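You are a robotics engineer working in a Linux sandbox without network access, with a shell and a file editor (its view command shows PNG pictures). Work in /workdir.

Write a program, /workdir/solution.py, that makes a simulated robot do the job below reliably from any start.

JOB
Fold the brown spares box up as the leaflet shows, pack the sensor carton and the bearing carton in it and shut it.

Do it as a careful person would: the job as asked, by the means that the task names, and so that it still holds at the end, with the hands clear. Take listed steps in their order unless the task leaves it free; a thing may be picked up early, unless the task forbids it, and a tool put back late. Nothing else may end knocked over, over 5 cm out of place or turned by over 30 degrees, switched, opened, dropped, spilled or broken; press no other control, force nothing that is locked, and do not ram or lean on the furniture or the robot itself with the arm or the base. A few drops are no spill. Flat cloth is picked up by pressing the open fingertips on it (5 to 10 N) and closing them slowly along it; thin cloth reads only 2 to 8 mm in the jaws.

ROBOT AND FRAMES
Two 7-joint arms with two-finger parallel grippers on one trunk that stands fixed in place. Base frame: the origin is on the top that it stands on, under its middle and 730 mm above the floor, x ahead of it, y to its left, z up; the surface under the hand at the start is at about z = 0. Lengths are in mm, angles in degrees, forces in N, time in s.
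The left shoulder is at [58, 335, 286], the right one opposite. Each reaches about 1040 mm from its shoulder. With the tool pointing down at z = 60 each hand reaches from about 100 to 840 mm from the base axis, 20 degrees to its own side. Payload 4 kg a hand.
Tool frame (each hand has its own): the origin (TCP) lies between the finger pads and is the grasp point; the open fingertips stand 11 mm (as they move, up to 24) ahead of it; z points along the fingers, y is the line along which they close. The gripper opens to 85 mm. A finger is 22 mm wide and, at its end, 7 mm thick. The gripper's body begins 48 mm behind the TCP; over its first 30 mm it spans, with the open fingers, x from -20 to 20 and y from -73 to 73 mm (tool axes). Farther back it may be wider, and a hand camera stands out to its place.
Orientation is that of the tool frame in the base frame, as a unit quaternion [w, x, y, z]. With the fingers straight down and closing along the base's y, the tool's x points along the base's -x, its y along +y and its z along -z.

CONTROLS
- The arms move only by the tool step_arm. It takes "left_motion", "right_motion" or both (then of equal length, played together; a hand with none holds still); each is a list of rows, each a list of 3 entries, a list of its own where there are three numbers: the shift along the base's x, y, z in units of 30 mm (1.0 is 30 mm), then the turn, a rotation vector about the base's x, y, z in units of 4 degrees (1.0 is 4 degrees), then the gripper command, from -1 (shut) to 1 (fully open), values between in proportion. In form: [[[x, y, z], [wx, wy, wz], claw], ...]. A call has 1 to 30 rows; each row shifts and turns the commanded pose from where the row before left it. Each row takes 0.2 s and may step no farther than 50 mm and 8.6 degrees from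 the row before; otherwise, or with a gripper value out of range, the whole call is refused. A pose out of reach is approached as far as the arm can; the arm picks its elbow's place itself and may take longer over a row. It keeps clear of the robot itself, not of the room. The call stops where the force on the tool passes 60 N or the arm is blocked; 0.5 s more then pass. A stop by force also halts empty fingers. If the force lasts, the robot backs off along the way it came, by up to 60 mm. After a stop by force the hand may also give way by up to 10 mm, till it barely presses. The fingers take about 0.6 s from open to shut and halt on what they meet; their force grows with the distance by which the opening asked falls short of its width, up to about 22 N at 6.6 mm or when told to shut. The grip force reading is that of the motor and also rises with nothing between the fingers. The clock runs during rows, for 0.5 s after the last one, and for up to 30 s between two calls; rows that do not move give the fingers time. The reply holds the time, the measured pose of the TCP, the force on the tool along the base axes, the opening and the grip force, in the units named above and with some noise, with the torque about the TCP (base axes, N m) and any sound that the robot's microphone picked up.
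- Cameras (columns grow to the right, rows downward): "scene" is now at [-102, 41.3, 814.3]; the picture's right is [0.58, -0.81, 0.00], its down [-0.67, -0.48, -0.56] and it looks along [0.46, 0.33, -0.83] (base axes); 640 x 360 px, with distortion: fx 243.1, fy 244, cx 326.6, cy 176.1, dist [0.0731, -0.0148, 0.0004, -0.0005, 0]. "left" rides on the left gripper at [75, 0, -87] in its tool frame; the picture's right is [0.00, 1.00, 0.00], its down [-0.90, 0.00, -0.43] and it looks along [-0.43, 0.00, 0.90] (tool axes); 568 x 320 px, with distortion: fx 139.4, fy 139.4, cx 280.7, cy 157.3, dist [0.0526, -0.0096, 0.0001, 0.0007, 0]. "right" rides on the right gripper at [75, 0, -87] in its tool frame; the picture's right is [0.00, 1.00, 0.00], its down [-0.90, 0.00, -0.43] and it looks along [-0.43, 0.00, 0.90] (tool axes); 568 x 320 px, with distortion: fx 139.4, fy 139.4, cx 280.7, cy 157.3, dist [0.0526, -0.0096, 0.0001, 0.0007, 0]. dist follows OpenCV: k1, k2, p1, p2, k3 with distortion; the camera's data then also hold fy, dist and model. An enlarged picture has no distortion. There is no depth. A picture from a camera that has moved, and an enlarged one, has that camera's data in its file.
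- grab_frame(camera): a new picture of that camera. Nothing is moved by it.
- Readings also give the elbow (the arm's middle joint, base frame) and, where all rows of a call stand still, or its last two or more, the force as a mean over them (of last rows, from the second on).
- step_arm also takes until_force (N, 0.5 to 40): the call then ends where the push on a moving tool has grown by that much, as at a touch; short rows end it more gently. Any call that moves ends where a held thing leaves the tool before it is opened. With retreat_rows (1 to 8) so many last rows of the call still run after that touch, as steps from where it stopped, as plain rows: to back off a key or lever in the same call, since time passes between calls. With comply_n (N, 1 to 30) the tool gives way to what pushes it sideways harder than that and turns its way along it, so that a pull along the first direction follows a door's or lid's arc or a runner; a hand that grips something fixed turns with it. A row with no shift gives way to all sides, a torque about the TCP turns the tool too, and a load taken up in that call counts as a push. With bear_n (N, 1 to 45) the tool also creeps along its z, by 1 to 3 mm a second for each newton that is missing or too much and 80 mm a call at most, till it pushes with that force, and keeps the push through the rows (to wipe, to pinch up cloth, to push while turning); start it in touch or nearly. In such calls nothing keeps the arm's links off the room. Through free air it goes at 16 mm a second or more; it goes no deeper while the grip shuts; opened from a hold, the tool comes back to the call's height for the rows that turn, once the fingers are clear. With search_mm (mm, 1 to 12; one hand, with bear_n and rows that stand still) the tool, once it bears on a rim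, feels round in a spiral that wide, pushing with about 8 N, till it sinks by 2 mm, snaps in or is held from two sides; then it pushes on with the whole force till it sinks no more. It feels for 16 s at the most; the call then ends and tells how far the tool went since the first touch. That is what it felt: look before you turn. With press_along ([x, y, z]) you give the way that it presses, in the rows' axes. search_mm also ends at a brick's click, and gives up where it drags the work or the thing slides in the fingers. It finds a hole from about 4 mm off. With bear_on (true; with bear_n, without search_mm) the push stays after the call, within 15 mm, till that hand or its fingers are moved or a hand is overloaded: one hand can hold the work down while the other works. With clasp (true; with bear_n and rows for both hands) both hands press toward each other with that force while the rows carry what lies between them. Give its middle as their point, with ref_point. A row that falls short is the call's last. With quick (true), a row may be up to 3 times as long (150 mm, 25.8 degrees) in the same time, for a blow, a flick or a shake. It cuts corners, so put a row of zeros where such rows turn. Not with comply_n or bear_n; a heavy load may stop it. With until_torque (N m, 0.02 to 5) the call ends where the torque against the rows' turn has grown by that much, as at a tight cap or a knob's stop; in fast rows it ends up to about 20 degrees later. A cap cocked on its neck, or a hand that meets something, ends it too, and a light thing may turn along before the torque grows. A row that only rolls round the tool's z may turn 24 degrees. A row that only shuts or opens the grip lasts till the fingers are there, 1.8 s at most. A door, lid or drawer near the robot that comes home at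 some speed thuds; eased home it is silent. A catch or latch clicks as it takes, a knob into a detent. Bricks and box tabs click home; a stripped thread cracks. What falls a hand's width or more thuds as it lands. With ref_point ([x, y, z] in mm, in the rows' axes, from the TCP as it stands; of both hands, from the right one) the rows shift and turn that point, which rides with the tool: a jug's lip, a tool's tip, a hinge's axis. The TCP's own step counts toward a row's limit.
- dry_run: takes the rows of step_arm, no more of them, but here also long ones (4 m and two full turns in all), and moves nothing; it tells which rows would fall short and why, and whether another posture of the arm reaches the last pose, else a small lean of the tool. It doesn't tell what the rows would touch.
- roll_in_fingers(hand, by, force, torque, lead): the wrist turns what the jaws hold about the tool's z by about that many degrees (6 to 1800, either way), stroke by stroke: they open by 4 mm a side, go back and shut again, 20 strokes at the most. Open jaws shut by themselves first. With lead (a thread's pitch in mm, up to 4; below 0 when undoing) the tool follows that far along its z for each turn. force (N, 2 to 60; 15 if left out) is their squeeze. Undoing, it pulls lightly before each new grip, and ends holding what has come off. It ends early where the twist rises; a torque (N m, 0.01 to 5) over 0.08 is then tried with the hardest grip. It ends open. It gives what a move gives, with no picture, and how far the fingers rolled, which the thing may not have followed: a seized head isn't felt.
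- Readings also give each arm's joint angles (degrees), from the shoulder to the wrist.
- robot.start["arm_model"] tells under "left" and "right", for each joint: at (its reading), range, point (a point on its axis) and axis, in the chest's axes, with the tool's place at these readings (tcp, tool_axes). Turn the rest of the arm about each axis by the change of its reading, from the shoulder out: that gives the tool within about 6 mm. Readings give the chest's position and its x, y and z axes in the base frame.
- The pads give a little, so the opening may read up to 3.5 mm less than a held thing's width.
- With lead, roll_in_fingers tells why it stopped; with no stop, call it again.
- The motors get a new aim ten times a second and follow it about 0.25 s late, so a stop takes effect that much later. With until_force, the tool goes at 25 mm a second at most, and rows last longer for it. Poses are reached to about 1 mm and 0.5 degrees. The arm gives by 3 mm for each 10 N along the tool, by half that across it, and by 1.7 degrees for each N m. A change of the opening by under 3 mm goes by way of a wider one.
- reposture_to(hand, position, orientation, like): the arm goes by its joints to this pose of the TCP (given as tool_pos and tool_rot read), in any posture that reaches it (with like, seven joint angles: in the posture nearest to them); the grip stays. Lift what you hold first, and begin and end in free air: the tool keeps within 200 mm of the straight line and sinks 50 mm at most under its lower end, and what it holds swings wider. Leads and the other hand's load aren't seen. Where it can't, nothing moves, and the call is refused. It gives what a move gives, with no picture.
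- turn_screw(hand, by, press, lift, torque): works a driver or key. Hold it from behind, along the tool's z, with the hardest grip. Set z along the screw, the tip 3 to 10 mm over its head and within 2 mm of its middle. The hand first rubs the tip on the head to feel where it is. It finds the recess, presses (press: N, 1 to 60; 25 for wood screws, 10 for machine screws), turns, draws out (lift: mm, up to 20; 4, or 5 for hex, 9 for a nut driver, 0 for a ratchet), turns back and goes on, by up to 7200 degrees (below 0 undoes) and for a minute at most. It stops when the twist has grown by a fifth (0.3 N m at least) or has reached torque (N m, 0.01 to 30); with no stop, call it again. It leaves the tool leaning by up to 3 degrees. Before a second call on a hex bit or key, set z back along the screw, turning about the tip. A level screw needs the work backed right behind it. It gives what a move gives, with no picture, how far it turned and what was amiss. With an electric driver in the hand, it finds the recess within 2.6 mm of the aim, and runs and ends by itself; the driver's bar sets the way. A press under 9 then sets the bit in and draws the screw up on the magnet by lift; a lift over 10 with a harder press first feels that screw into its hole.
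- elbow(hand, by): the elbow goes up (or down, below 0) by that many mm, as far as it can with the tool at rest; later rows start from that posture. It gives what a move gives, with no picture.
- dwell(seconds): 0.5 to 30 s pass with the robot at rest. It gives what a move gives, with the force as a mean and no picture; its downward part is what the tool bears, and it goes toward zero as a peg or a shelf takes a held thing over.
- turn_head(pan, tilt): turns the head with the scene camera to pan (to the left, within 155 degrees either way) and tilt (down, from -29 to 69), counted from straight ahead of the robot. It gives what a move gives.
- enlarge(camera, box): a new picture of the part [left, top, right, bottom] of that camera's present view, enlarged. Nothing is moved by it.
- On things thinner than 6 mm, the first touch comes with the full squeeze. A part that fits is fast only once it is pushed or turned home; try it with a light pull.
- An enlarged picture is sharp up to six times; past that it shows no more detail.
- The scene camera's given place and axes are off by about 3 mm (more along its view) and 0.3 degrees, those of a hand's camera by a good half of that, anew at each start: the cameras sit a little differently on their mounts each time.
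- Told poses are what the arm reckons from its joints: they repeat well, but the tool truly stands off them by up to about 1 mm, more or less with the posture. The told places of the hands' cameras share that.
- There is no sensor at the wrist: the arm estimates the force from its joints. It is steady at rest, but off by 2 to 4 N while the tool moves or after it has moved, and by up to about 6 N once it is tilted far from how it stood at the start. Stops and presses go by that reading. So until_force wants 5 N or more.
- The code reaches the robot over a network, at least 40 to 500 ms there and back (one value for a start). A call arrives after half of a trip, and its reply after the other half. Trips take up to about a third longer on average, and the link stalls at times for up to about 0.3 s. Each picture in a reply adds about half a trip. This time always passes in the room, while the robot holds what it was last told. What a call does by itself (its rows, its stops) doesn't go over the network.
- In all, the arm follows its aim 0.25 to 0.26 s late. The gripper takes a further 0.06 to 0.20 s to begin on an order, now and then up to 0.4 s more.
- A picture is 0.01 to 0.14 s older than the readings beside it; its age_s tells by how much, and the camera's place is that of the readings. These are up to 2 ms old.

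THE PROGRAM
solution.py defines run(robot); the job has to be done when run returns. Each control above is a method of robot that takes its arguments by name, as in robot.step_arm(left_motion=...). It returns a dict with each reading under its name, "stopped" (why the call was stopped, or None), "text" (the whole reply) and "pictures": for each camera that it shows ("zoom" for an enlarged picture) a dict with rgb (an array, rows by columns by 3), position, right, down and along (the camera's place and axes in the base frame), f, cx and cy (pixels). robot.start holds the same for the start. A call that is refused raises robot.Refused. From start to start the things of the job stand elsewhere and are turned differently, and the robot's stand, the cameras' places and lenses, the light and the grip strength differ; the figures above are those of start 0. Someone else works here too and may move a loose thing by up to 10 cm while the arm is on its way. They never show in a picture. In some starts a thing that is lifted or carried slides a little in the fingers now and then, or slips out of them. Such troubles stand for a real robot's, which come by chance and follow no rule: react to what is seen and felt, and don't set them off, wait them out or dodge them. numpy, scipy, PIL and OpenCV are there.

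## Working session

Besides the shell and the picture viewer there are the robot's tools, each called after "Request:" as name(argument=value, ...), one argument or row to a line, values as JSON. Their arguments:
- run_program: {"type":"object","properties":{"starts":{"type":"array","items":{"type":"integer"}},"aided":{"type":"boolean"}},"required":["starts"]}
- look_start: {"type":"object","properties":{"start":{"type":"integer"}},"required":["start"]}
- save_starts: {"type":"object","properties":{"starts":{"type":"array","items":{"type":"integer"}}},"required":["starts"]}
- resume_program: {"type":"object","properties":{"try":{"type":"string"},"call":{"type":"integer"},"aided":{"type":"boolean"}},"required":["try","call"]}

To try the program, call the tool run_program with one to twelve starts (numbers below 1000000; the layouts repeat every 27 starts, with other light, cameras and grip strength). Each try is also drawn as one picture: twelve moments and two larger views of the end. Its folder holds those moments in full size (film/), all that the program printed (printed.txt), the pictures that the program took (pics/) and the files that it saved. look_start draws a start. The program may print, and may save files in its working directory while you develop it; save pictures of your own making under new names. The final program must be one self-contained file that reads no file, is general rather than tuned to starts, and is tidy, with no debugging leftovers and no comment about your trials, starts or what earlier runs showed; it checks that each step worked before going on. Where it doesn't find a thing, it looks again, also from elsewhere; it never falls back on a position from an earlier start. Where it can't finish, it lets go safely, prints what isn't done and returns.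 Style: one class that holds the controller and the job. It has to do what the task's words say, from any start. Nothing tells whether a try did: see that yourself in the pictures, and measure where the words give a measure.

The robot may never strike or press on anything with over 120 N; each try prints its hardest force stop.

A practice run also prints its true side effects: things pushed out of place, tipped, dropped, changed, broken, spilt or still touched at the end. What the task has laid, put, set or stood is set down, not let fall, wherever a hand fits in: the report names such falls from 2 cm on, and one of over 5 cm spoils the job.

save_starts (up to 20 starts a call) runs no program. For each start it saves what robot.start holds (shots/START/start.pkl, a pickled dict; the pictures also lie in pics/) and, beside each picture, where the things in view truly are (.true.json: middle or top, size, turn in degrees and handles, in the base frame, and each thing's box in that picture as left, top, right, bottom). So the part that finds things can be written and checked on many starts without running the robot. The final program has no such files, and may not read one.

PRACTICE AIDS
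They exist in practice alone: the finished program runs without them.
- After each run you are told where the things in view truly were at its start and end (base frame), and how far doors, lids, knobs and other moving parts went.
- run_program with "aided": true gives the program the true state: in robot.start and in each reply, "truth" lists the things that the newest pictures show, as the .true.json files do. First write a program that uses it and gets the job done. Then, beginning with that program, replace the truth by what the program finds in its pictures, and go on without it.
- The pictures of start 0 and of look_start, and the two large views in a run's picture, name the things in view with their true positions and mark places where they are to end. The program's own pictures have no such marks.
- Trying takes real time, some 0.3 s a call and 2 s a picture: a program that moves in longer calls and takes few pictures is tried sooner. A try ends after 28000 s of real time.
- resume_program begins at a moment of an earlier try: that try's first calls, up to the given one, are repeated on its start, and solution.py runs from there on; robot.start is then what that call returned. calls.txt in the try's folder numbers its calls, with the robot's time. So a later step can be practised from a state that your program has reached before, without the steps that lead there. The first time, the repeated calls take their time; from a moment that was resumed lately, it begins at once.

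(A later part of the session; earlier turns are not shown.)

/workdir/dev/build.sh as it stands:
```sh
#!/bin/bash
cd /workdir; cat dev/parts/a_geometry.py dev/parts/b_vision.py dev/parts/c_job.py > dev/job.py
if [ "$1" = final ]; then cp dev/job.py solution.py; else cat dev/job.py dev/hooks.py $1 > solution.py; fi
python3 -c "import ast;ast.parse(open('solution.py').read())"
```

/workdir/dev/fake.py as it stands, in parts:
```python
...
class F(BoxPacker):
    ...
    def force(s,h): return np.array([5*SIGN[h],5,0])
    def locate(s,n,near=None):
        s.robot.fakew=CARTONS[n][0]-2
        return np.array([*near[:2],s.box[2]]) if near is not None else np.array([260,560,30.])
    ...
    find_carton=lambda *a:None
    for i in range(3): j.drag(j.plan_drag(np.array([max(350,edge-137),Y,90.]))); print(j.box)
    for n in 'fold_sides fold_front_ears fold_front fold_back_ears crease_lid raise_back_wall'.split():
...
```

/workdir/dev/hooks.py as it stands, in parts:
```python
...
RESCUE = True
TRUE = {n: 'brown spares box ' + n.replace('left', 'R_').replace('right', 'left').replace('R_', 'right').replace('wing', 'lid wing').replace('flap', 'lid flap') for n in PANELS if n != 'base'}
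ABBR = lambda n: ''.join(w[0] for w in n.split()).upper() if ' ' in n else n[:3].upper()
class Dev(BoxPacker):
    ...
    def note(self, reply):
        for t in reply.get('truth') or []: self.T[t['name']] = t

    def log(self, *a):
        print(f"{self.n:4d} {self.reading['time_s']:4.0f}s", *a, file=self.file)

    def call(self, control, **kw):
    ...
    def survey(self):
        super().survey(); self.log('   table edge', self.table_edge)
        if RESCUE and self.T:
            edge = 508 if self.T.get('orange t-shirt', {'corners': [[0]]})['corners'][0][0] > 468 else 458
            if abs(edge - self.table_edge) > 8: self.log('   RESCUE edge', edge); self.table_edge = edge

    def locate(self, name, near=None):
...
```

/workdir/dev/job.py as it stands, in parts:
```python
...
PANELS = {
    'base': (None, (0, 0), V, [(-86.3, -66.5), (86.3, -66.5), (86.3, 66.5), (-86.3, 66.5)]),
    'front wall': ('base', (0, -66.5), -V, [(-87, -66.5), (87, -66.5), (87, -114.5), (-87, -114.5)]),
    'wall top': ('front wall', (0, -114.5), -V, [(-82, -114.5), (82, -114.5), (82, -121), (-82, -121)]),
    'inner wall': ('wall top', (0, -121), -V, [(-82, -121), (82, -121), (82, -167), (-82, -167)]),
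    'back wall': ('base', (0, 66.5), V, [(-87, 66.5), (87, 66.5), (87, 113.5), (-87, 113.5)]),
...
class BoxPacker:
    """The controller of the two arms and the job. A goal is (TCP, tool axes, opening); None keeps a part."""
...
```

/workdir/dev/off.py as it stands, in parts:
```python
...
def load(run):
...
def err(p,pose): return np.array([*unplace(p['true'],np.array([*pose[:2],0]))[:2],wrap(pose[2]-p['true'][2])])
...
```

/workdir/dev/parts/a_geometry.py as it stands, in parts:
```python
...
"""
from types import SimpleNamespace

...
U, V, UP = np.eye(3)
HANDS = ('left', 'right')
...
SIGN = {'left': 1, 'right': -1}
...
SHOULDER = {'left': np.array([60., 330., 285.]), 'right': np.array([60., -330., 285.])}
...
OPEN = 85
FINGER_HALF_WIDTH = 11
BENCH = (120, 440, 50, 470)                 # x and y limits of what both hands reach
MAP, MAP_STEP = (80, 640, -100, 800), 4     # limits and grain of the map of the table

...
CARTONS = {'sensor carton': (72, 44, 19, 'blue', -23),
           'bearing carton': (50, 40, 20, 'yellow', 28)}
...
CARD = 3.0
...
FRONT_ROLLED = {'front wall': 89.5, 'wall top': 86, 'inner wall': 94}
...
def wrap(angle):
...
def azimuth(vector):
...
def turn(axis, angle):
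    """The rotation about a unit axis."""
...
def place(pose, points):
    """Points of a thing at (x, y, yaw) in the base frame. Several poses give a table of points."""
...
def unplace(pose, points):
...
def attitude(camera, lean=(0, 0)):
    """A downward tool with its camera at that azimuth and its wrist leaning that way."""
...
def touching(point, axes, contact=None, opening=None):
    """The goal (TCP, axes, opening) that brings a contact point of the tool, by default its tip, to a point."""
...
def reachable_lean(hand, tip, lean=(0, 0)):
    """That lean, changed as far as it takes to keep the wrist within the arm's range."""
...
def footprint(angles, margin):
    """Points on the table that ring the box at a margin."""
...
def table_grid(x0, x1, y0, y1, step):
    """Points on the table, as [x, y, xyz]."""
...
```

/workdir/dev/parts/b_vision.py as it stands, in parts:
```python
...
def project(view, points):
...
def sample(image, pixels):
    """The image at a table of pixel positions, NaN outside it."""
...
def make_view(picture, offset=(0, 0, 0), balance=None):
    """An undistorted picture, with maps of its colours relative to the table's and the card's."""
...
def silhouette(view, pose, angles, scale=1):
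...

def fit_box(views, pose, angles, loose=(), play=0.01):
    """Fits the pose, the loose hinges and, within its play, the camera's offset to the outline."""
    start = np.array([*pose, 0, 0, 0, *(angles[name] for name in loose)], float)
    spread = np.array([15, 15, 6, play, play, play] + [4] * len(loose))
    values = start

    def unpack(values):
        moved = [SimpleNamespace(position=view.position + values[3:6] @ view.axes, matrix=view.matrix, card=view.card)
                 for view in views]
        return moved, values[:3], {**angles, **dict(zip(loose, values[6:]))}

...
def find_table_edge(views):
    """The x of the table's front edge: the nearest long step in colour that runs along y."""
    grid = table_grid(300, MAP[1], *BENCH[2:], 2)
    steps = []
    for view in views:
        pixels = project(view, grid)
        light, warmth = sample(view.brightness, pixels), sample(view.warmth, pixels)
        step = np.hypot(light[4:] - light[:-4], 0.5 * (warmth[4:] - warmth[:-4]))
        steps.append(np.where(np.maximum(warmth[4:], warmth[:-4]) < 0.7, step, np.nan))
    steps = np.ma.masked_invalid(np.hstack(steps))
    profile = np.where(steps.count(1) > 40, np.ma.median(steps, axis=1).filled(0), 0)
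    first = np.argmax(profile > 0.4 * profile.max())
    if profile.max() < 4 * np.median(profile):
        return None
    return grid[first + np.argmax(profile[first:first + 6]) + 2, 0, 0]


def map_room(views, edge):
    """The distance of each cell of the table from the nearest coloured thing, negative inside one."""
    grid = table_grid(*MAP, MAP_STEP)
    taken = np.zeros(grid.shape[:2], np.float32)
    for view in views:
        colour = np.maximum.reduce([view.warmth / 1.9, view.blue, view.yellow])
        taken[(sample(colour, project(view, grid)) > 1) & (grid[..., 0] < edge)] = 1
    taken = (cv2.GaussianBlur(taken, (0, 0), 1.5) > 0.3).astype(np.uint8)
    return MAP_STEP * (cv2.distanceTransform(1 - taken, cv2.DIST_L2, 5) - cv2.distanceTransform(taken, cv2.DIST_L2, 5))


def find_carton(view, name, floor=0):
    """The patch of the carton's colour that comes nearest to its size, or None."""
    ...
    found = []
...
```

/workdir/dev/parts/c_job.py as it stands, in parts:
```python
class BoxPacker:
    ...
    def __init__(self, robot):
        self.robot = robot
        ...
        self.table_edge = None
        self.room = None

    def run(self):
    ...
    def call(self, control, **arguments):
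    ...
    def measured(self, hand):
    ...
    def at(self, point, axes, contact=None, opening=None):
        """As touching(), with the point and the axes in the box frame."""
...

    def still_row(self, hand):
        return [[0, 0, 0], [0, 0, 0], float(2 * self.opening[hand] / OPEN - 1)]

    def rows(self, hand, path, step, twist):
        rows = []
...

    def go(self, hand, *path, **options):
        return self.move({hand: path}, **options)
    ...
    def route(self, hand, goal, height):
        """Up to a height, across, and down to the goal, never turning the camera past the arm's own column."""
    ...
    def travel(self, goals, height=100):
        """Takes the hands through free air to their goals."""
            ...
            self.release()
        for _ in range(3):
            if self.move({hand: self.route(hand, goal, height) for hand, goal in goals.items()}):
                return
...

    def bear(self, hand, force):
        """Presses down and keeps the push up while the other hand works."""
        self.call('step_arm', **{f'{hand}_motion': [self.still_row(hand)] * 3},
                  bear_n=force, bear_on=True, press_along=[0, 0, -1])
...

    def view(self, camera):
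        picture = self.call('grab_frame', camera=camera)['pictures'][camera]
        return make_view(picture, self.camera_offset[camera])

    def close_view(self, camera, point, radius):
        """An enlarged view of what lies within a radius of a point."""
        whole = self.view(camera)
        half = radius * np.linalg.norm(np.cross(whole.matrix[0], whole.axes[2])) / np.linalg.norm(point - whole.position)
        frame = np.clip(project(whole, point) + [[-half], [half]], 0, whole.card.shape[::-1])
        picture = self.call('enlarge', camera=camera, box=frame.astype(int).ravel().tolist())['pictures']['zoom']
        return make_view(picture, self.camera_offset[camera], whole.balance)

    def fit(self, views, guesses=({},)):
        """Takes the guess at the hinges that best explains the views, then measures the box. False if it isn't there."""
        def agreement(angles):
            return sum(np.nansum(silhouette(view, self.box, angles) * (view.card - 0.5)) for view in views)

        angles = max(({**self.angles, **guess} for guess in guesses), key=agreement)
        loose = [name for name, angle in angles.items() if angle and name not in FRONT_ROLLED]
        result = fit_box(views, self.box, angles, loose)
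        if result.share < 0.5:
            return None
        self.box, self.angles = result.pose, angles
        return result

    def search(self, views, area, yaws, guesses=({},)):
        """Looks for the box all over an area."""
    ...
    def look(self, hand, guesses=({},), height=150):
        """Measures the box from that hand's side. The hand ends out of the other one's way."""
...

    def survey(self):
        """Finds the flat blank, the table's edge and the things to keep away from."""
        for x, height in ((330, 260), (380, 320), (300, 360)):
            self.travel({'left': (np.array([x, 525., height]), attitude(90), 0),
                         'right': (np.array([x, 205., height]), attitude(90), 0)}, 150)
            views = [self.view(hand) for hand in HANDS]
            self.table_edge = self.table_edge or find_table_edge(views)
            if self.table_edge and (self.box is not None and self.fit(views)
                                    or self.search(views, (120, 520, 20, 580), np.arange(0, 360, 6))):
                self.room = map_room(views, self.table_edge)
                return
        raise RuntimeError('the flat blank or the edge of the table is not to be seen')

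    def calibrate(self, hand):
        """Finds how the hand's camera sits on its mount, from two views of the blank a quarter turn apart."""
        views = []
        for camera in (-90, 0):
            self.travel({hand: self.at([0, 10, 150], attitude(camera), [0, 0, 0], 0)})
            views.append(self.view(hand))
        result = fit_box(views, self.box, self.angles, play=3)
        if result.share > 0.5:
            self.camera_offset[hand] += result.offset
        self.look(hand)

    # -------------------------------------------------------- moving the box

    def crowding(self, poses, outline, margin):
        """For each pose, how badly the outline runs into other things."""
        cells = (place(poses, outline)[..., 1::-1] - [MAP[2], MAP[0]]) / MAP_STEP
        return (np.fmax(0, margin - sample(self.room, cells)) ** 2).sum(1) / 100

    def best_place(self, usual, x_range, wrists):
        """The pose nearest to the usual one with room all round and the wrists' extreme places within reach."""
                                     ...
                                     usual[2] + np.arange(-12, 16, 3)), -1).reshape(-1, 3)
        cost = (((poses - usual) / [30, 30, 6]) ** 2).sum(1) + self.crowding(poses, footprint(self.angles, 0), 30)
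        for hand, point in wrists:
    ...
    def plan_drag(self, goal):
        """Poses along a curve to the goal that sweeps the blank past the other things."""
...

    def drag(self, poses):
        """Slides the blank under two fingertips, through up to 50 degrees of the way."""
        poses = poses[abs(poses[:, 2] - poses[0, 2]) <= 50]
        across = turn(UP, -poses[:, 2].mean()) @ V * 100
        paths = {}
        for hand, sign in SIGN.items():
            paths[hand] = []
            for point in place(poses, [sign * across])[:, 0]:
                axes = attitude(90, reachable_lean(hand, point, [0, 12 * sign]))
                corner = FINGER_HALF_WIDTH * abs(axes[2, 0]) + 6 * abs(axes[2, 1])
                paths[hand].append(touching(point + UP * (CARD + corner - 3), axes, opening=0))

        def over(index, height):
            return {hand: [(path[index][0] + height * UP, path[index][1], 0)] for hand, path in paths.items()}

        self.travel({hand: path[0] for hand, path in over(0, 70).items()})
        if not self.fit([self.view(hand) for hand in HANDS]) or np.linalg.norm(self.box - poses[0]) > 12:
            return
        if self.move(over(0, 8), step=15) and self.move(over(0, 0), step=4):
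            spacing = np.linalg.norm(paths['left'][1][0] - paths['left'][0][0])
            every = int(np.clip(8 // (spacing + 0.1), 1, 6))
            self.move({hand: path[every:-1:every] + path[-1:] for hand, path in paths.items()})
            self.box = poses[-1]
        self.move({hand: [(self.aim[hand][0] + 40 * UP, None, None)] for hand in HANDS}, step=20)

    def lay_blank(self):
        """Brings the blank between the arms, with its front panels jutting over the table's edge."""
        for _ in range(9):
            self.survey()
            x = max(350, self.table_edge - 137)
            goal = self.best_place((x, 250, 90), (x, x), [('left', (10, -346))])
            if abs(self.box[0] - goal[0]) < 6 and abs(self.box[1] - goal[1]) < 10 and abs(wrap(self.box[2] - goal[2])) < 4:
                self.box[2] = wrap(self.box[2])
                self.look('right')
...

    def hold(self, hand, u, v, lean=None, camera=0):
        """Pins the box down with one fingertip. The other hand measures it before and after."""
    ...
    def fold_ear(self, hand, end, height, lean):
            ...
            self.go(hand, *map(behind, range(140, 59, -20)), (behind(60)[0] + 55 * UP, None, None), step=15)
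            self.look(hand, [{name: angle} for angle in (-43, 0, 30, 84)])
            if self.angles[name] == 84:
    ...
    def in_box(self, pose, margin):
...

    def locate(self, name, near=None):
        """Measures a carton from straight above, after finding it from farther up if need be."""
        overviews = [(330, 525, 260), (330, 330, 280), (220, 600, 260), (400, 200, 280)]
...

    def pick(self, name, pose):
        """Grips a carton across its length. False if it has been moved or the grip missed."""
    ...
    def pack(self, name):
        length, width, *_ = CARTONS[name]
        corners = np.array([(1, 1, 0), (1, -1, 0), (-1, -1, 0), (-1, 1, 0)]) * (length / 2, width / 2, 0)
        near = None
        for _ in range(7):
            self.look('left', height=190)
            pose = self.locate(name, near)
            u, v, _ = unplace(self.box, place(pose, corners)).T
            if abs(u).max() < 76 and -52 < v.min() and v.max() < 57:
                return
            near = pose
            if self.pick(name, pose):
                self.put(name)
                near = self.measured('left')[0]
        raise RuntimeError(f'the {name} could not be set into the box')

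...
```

```bash
cd /workdir && cp -r dev/parts dev/parts_036 && python3 - <<'EOF'
s=open('dev/parts/c_job.py').read()
def rep(a,b,n=1):
    global s
    assert s.count(a)>=1,a
    s=s.replace(a,b) if n==0 else s.replace(a,b,n)
def between(a,b,new):
    global s
    i=s.index(a); j=s.index(b,i); s=s[:i]+new+s[j:]

between("    def rows(self","    def go(self",'''    def waypoints(self, hand, path, step, twist):
        """The path in full goals that lie step mm and twist degrees apart at most."""
        way = [(*self.aim[hand], self.opening[hand])]
        for goal in path:
            start, start_axes, _ = way[-1]
            end, end_axes, opening = (old if new is None else new for old, new in zip(way[-1], goal))
            spin = Rotation.from_matrix(end_axes @ start_axes.T).as_rotvec(degrees=True)
            count = int(np.ceil(max(1, np.linalg.norm(end - start) / step, np.linalg.norm(spin) / twist) - 1e-6))
            way += [(start + (end - start) * share, turn(spin, share) @ start_axes, opening)
                    for share in np.arange(1, count + 1) / count]
        return way[1:]

    def row_to(self, hand, position, axes, opening):
        shift = position - self.aim[hand][0]
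        spin = Rotation.from_matrix(axes @ self.aim[hand][1].T).as_rotvec(degrees=True)
        self.aim[hand], self.opening[hand] = (position, axes), opening
        return [(shift / 30).tolist(), (spin / 4).tolist(), float(2 * opening / OPEN - 1)]

    def move(self, paths, step=45, twist=8.3, **options):
        """Plays the hands' paths together. False if a push or the arm's reach cut them short."""
        ways = {hand: self.waypoints(hand, path, step, twist) for hand, path in paths.items()}
        count = max(map(len, ways.values()))
        ways = {hand: way + way[-1:] * (count - len(way)) for hand, way in ways.items()}
        for first in range(0, count, 30):
            rows = {f'{hand}_motion': [self.row_to(hand, *goal) for goal in way[first:first + 30]]
                    for hand, way in ways.items()}
            reply = self.call('step_arm', **rows, **options)
            if reply['stopped'] or 'is now the measured one' in reply['text'] or 'out of reach' in reply['text']:
                self.aim.update({hand: self.measured(hand) for hand in ways})
                slip = re.search(r'row (\\d+).*left the tool', reply['text'])
                rest = {hand: way[first + int(slip[1]) - 1:] for hand, way in ways.items()} if slip else None
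                return bool(slip) and not self.carrying and self.move(rest, step, twist, **options)
        return True

''')
between("    def still_row(self","    def waypoints","")
rep("[self.still_row(hand)] * 3}","[self.row_to(hand, *self.aim[hand], self.opening[hand])] * 3}")
between("        for _ in range(3):\n            if self.move({hand: self.route","    def bear(",'''        if not self.move({hand: self.route(hand, goal, height) for hand, goal in goals.items()}):
            raise RuntimeError(f'the {" and the ".join(goals)} hand could not get to its place')

''')
between("    def view(self","    def search(",'''    def view(self, camera):
        picture = self.call('grab_frame', camera=camera)['pictures'][camera]
        return make_view(picture, self.camera_offset[camera])

    def close_view(self, camera, whole, point, radius):
        """An enlarged view of what lies within a radius of a point."""
        half = radius * np.linalg.norm(np.cross(whole.matrix[0], whole.axes[2])) / np.linalg.norm(point - whole.position)
        frame = np.clip(project(whole, point) + [[-half], [half]], 0, whole.card.shape[::-1])
        picture = self.call('enlarge', camera=camera, box=frame.astype(int).ravel().tolist())['pictures']['zoom']
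        return make_view(picture, self.camera_offset[camera], whole.balance)

    def fit(self, views, guesses=({},)):
        """Measures the box and takes the guess at its hinges that best explains the views. None if it isn't there."""
        def agreement(result):
            return sum(np.nansum(silhouette(view, result.pose, result.angles) * (view.card - 0.5)) for view in views)

        results = [fit_box(views, self.box, {**self.angles, **guess}) for guess in guesses]
        best = max(results, key=agreement)
        if best.share < 0.55:
            return None
        self.box, self.angles = best.pose, {**self.angles, **guesses[results.index(best)]}
        return best

''')
between("    def survey(self","    # -------------------------------------------------------- moving",'''    def survey(self):
        """Finds the flat blank, the table's edge and the things to keep away from."""
        for x, y, height in ((320, 300, 340), (370, 240, 380), (280, 360, 300)):
            self.travel({hand: (np.array([x, y + 180. * sign, height]), attitude(0), 0) for hand, sign in SIGN.items()}, 150)
            views = [self.view(hand) for hand in HANDS]
            self.table_edge = self.table_edge or find_table_edge(views)
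            if self.table_edge and (self.box is not None and self.fit(views)
                                    or self.search(views, (120, 520, 20, 580), np.arange(0, 360, 6))):
                close = self.close_view('left', views[0], np.array([290, 520, 0]), 240)
                cartons = {name: find_carton(close, name) for name in CARTONS}
                self.cartons.update({name: carton.pose for name, carton in cartons.items() if carton})
                self.room = map_room(views, self.table_edge, self.cartons)
                if len(self.cartons) == len(CARTONS):
                    return
        if self.room is None:
            raise RuntimeError('the flat blank or the edge of the table is not to be seen')

    def calibrate(self, hand):
        """Finds how the hand's camera sits on its mount, from views of the blank a quarter turn apart."""
        views = []
        for camera in (-90, 0, 90):
            self.travel({hand: self.at([0, 10, 150], attitude(camera), [0, 0, 0], 0)})
            views.append(self.view(hand))
        result = fit_box(views, self.box, self.angles, play=2)
        if result.share > 0.55:
            self.camera_offset[hand] += result.offset
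        self.look(hand)

''')
rep("        self.room = None\n","        self.cartons = {}               # name: x, y, yaw where it was last seen\n        self.room = None\n")
rep("self.crowding(poses, footprint(self.angles, 0), 30)","self.crowding(poses, footprint(self.angles, 0), 42)")
between("    def drag(self","    def hold(",'''    def drag(self, poses):
        """Slides the blank a part of the way under two fingertips. These go farther, since they slip on it."""
        self.box = poses[abs(poses[:, 2] - poses[0, 2]) <= 24][-1]
        change = (self.box - poses[0]) * DRAG_GAIN
        start = np.array([*poses[0, :2], -change[2] / 2])
        count = int(max(np.hypot(*change[:2]), 2 * abs(change[2])) // 6) + 2
        paths = {hand: [] for hand in HANDS}
        for pose in np.linspace(start, start + change, count):
            for hand, sign in SIGN.items():
                point = place(pose, [0, 105 * sign, 0])
                axes = attitude(0, reachable_lean(hand, point, [0, 12 * sign]))
                corner = FINGER_HALF_WIDTH * abs(axes[2, 0]) + 6 * abs(axes[2, 1])
                paths[hand].append(touching(point + UP * (CARD + corner - 5), axes, opening=0))
        self.travel({hand: (path[0][0] + 15 * UP, *path[0][1:]) for hand, path in paths.items()})
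        if self.move({hand: path[:1] for hand, path in paths.items()}, step=4):
            self.move({hand: path[1:] for hand, path in paths.items()})

    def lay_blank(self):
        """Brings the blank between the arms, with its front panels jutting over the table's edge."""
        for _ in range(18):
            self.survey()
            x = max(350, self.table_edge - 125)
            goal = self.best_place((x, 250, 90), (x, x), [('left', (10, -346))])
            if abs(self.box[0] - goal[0]) < 6 and abs(self.box[1] - goal[1]) < 8 and abs(wrap(self.box[2] - goal[2])) < 4:
                self.box[2] = wrap(self.box[2])
                self.look('right')
                self.calibrate('left')
                self.calibrate('right')
                return
            self.drag(self.plan_drag(goal))
        raise RuntimeError('the blank does not follow the fingers')

''')
rep("for angle in (-43, 0, 30, 84)","for angle in (-43, 0, 84)")
between("    def locate(self","    def pick(",'''    def locate(self, name):
        """Measures a carton from straight above, after finding it from farther up if need be."""
        overviews = [(320, 480, 340), (330, 330, 280), (220, 600, 260), (400, 200, 280)]
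        for _ in range(10):
            near = self.cartons.pop(name, None)
            if near is not None:
                outward = azimuth(near[:2] - SHOULDER['left'][:2])
                axes = attitude(outward, reachable_lean('left', near[:2] - 20 * turn(UP, outward)[:2, 0]))
                self.travel({'left': touching([*near[:2], 215], axes, [75, 0, -87], OPEN)}, 130)
                view = self.close_view('left', self.view('left'), np.array([*near[:2], 20]), 110)
            elif overviews:
                spot = np.array(overviews.pop(0), float)
                self.travel({'left': (spot, attitude(0), 0)}, 200)
                view = self.close_view('left', self.view('left'), spot * [1, 1, 0], 0.7 * spot[2])
            else:
                break
            carton = find_carton(view, name, CARD if near is not None and self.in_box(near, 0) else 0)
            if carton:
                self.cartons[name] = carton.pose
                if near is not None and carton.misfit < 9 and np.linalg.norm((carton.pose - near)[:2]) < 15:
                    return carton.pose
        raise RuntimeError(f'the {name} is not to be seen')

''')
rep('''        length, width, *_ = CARTONS[name]
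        corners = np.array([(1, 1, 0), (1, -1, 0), (-1, -1, 0), (-1, 1, 0)]) * (length / 2, width / 2, 0)
        near = None
''','')
rep("self.locate(name, near)","self.locate(name)")
rep("unplace(self.box, place(pose, corners)).T","unplace(self.box, carton_corners(name, pose)).T")
rep("            near = pose\n","")
rep("                near = self.measured('left')[0]\n","                self.cartons[name] = self.measured('left')[0]\n")
open('dev/parts/c_job.py','w').write(s)

s=open('dev/parts/b_vision.py').read()
rep("def fit_box(views, pose, angles, loose=(), play=0.01):\n    \"\"\"Fits the pose, the loose hinges and, within its play, the camera's offset to the outline.\"\"\"\n",
    "def fit_box(views, pose, angles, play=0.01):\n    \"\"\"Fits the pose, the bent hinges and, within its play, the camera's offset to the outline.\"\"\"\n    loose = [name for name, angle in angles.items() if angle and name not in FRONT_ROLLED]\n")
rep("grid = table_grid(300, MAP[1], *BENCH[2:], 2)","grid = table_grid(300, MAP[1], -150, 650, 2)")
rep("steps.count(1) > 40","steps.count(1) > 120")
between("def map_room(","def find_carton(",'''def map_room(views, edge, cartons):
    """The distance of each cell of the table from the nearest carton or coloured thing, negative inside one."""
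    grid = table_grid(*MAP, MAP_STEP)
    taken = np.zeros(grid.shape[:2], np.float32)
    for view in views:
        colour = np.maximum(view.warmth / 1.9, view.blue)
        taken[(sample(colour, project(view, grid)) > 1) & (grid[..., 0] < edge)] = 1
    taken = (cv2.GaussianBlur(taken, (0, 0), 1.5) > 0.4).astype(np.uint8)
    for name, pose in cartons.items():
        cv2.fillConvexPoly(taken, map_cells(carton_corners(name, pose)).round().astype(np.int32), 1)
    return MAP_STEP * (cv2.distanceTransform(1 - taken, cv2.DIST_L2, 5) - cv2.distanceTransform(taken, cv2.DIST_L2, 5))


''')
open('dev/parts/b_vision.py','w').write(s)

s=open('dev/parts/a_geometry.py').read()
rep("from types import","import re\nfrom types import")
rep("MAP, MAP_STEP =","DRAG_GAIN = (1.12, 1.12, 1.8)               # the fingers' x, y and turn for each unit of the blank's\nMAP, MAP_STEP =")
s=s.rstrip('\n')+'''


def map_cells(points):
    """The column and row of points in the map of the table."""
    return (points[..., 1::-1] - [MAP[2], MAP[0]]) / MAP_STEP


def carton_corners(name, pose):
    length, width, *_ = CARTONS[name]
    return place(pose, np.array([(1, 1, 0), (1, -1, 0), (-1, -1, 0), (-1, 1, 0)]) * (length / 2, width / 2, 0))
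'''
open('dev/parts/a_geometry.py','w').write(s)
s=open('dev/parts/c_job.py').read()
rep('''        cells = (place(poses, outline)[..., 1::-1] - [MAP[2], MAP[0]]) / MAP_STEP
        return (np.fmax(0, margin - sample(self.room, cells)) ** 2).sum(1) / 100''','''        return (np.fmax(0, margin - sample(self.room, map_cells(place(poses, outline)))) ** 2).sum(1) / 100''')
open('dev/parts/c_job.py','w').write(s)

s=open('dev/hooks.py').read()
rep("if n != 'base'}","if n != 'base' and 'tab' not in n}")
rep("def locate(self, name, near=None):\n        try: pose = super().locate(name, near)","def locate(self, name):\n        try: pose = super().locate(name)")
rep('''        super().survey(); self.log('   table edge', self.table_edge)
        if RESCUE and self.T:
            edge = 508 if self.T.get('orange t-shirt', {'corners': [[0]]})['corners'][0][0] > 468 else 458
            if abs(edge - self.table_edge) > 8: self.log('   RESCUE edge', edge); self.table_edge = edge
''','''        super().survey(); self.log('   table edge', self.table_edge, 'cartons err', [(self.cartons[c][:2] - self.T[c]['centre'][:2]) if c in self.cartons and c in self.T else c in self.cartons for c in CARTONS],
            'shirt', [q[:2] for q in self.T.get('orange t-shirt', {'corners': []})['corners']])
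''')
rep('''        for t in reply.get('truth') or []: self.T[t['name']] = t
''','''        for t in reply.get('truth') or []:
            old = self.T.get(t['name']); self.T[t['name']] = t
            if old and t['name'] in ('brown spares box', *CARTONS) and np.linalg.norm(np.subtract(t['centre'], old['centre'])) > 12 and not self.carrying:
                self.log('   moved', t['name'], old['centre'], t['centre'], [f.name for f in traceback.extract_stack() if f.name in vars(BoxPacker)][1:3])
''')
open('dev/hooks.py','w').write(s)
EOF
dev/build.sh && sed -i "s/def locate(s,n,near=None):/def locate(s,n):\n        near=s.cartons.get(n)/; s/max(350,edge-137)/max(350,edge-125)/; s/for i in range(3): j.drag/for i in range(5): j.drag/" dev/fake.py && python3 dev/fake.py 2>&1 | tail -56 | cut -c1-100 | paste - - 
```

```text
[330.2 281.7 133.5]	[340.9 264.5 110. ]
[350. 250.  90.]	fold_sides [350. 250.  90.] 106 46 6
fold_front_ears [350. 250.  90.] 147 63 10	fold_front [350. 250.  90.] 181 90 13
fold_back_ears [398. 245.  92.] 230 116 22	crease_lid [398. 245.  92.] 333 163 31
raise_back_wall [383. 255. 105.] 386 184 36	492 232 46
('drag', 'left') [264. 498. 803. 263. 141.]	('drag', 'right') [486. 588. 284. 275. 120.]
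('fold_sides', 'left') [298. 375. 734. 335.  86.]	('fold_sides', 'right') [457. 545. 355. 319.  58.]
('fold_front_ears', 'right') [508. 655. 368. 335.  44.]	('fold_front_ears', 'left') [309. 454. 734. 335.  88.]
('fold_front', 'left') [327. 654. 684. 335. 101.]	('fold_front', 'right') [529. 543. 207. 206. 106.]
('fold_back_ears', 'right') [475. 571. 207. 206. 106.]	('fold_back_ears', 'left') [294. 416. 725. 332.  93.]
('crease_lid', 'left') [263. 323. 725. 316.  92.]	('crease_lid', 'right') [380. 571. 127.  15.  99.]
('raise_back_wall', 'right') [413. 698. 203.  29. 144.]	('raise_back_wall', 'left') [314. 413. 725. 332. 102.]
('pack', 'left') [269. 420. 649. 260. 103.]	('shut', 'left') [351. 605. 715. 311. 103.]
('shut', 'right') [422. 618. 168.  70. 129.]	[317.3 321.7 177.1]
[333.7 313.8 155.3]	[350.1 305.8 133.5]
[367.9 297.3 110. ]	[383. 290.  90.]
fold_sides [383. 290.  90.] 106 46 6	fold_front_ears [383. 290.  90.] 148 63 10
fold_front [383. 290.  90.] 183 90 13	fold_back_ears [398. 245.  92.] 232 116 22
crease_lid [398. 245.  92.] 335 163 31	raise_back_wall [383. 255. 105.] 388 184 36
495 232 46	('drag', 'left') [266. 498. 842. 263. 141.]
('drag', 'right') [533. 588. 284. 282. 120.]	('fold_sides', 'left') [331. 415. 771. 335.  78.]
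('fold_sides', 'right') [508. 595. 359. 335.  57.]	('fold_front_ears', 'right') [540. 705. 359. 335.  44.]
('fold_front_ears', 'left') [331. 489. 771. 335.  83.]	('fold_front', 'left') [331. 683. 735. 335.  95.]
('fold_front', 'right') [580. 590. 209. 239. 108.]	('fold_back_ears', 'right') [475. 601. 209. 239. 108.]
('fold_back_ears', 'left') [294. 416. 725. 332.  93.]	('crease_lid', 'left') [263. 323. 725. 316.  92.]
('crease_lid', 'right') [380. 571. 127.  15.  99.]	('raise_back_wall', 'right') [413. 698. 203.  29. 144.]
('raise_back_wall', 'left') [314. 413. 725. 332. 102.]	('pack', 'left') [269. 420. 649. 260. 103.]
('shut', 'left') [351. 605. 715. 311. 103.]	('shut', 'right') [422. 618. 168.  70. 129.]
```

```bash
cd /workdir && cat > /tmp/c.py <<'EOF'
exec(open('dev/job.py').read()); exec(open('dev/off.py').read())
import time
for run in sys.argv[1:]:
  P=load(run)
  for n,p in P.items():
    if len(p.get('guesses',[0]))<2: continue
    j=BoxPacker.__new__(BoxPacker); j.box=p['box'].copy(); j.angles={k:p['angles'].get(k,0) for k in PANELS}
    v=[make_view(p['picture'])]; t=time.time(); G=[g for g in p['guesses'] if not any('ear' in k and a==30 for k,a in g.items())]
    r=j.fit(v,G); keys=set().union(*G)
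    print(n,p['camera'],f'{time.time()-t:.1f}s',None if not r else (err(p,r.pose),round(r.share,2)),{k:(j.angles[k],round(r.angles[k]) if r else None,round(p['trueangles'][k])) for k in keys})
EOF
python3 /tmp/c.py 034_start11 | cut -c1-250
```

```text
Traceback (most recent call last):
  File "/tmp/c.py", line 9, in <module>
    r=j.fit(v,G); keys=set().union(*G)
  File "<string>", line 564, in fit
ValueError: The truth value of an array with more than one element is ambiguous. Use a.any() or a.all()
```

```bash
cd /workdir && python3 - <<'EOF'
s=open('dev/parts/c_job.py').read()
a=s.index("        def agreement(result):"); b=s.index("        return best\n")
s=s[:a]+'''        results = [fit_box(views, self.box, {**self.angles, **guess}) for guess in guesses]
        choice = np.argmax([sum(np.nansum(silhouette(view, result.pose, result.angles) * (view.card - 0.5))
                                for view in views) for result in results])
        if results[choice].share < 0.55:
            return None
        self.box, self.angles = results[choice].pose, {**self.angles, **guesses[choice]}
        return results[choice]
'''+s[b+len("        return best\n"):]
open('dev/parts/c_job.py','w').write(s)
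EOF
dev/build.sh; python3 /tmp/c.py 034_start11 | cut -c1-250
```

```text
57 left 0.6s (array([ 1.7, -1. ,  0.1]), np.float64(0.8)) {'left back ear': (-43, -41, -43), 'left front ear': (-43, -42, -43), 'left side': (94, 92, 94)}
78 right 0.7s (array([ 0.5, -0.6, -0.2]), np.float64(0.89)) {'right side': (94, 91, 93), 'right front ear': (-43, -41, -41), 'right back ear': (-43, -40, -41)}
84 right 0.8s (array([ 0.1, -0.7, -0.2]), np.float64(0.87)) {'right front ear': (84, 84, 85)}
99 left 1.1s (array([ 2. , -1.6,  0.1]), np.float64(0.78)) {'left front ear': (84, 84, 78)}
136 left 0.7s (array([ 1. , -0.5, -0.1]), np.float64(0.78)) {'front wall': (89.5, 90, 90), 'inner wall': (94, 94, 108), 'wall top': (86, 86, 70)}
147 left 0.9s (array([ 0.9, -0.3, -0. ]), np.float64(0.8)) {'front wall': (89.5, 90, 89), 'inner wall': (94, 94, 95), 'wall top': (86, 86, 84)}
171 right 1.3s (array([ 0.8, -0.3,  0.1]), np.float64(0.88)) {'right back ear': (84, 84, 82)}
184 left 1.3s (array([ 1.5,  0.7, -0.1]), np.float64(0.72)) {'left back ear': (84, 84, 86)}
205 left 0.8s (array([1.5, 0.2, 0. ]), np.float64(0.8)) {'left wing': (101, 101, 102)}
226 right 0.7s (array([ 1.2,  1.6, -0.2]), np.float64(0.9)) {'right wing': (101, 101, 101)}
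246 right 0.9s (array([ 1. ,  1.2, -0.1]), np.float64(0.91)) {'flap': (61, 64, 61)}
265 right 2.6s (array([ 1.2,  1.3, -0.2]), np.float64(0.98)) {'back wall': (15, 13, 17)}
272 right 3.0s (array([1. , 1.6, 0.4]), np.float64(0.92)) {'back wall': (45, 51, 45)}
366 right 2.6s (array([ 1.4,  1.6, -0.1]), np.float64(1.0)) {'flap': (90, 90, 87), 'back wall': (89, 88, 87), 'right wing': (90, 90, 97), 'lid': (92, 92, 93), 'left wing': (90, 90, 101)}
368 left 2.1s (array([ 1.1, -0.3, -0.1]), np.float64(0.96)) {'flap': (90, 90, 87), 'back wall': (89, 87, 87), 'right wing': (90, 90, 97), 'lid': (92, 92, 93), 'left wing': (90, 90, 101)}
```

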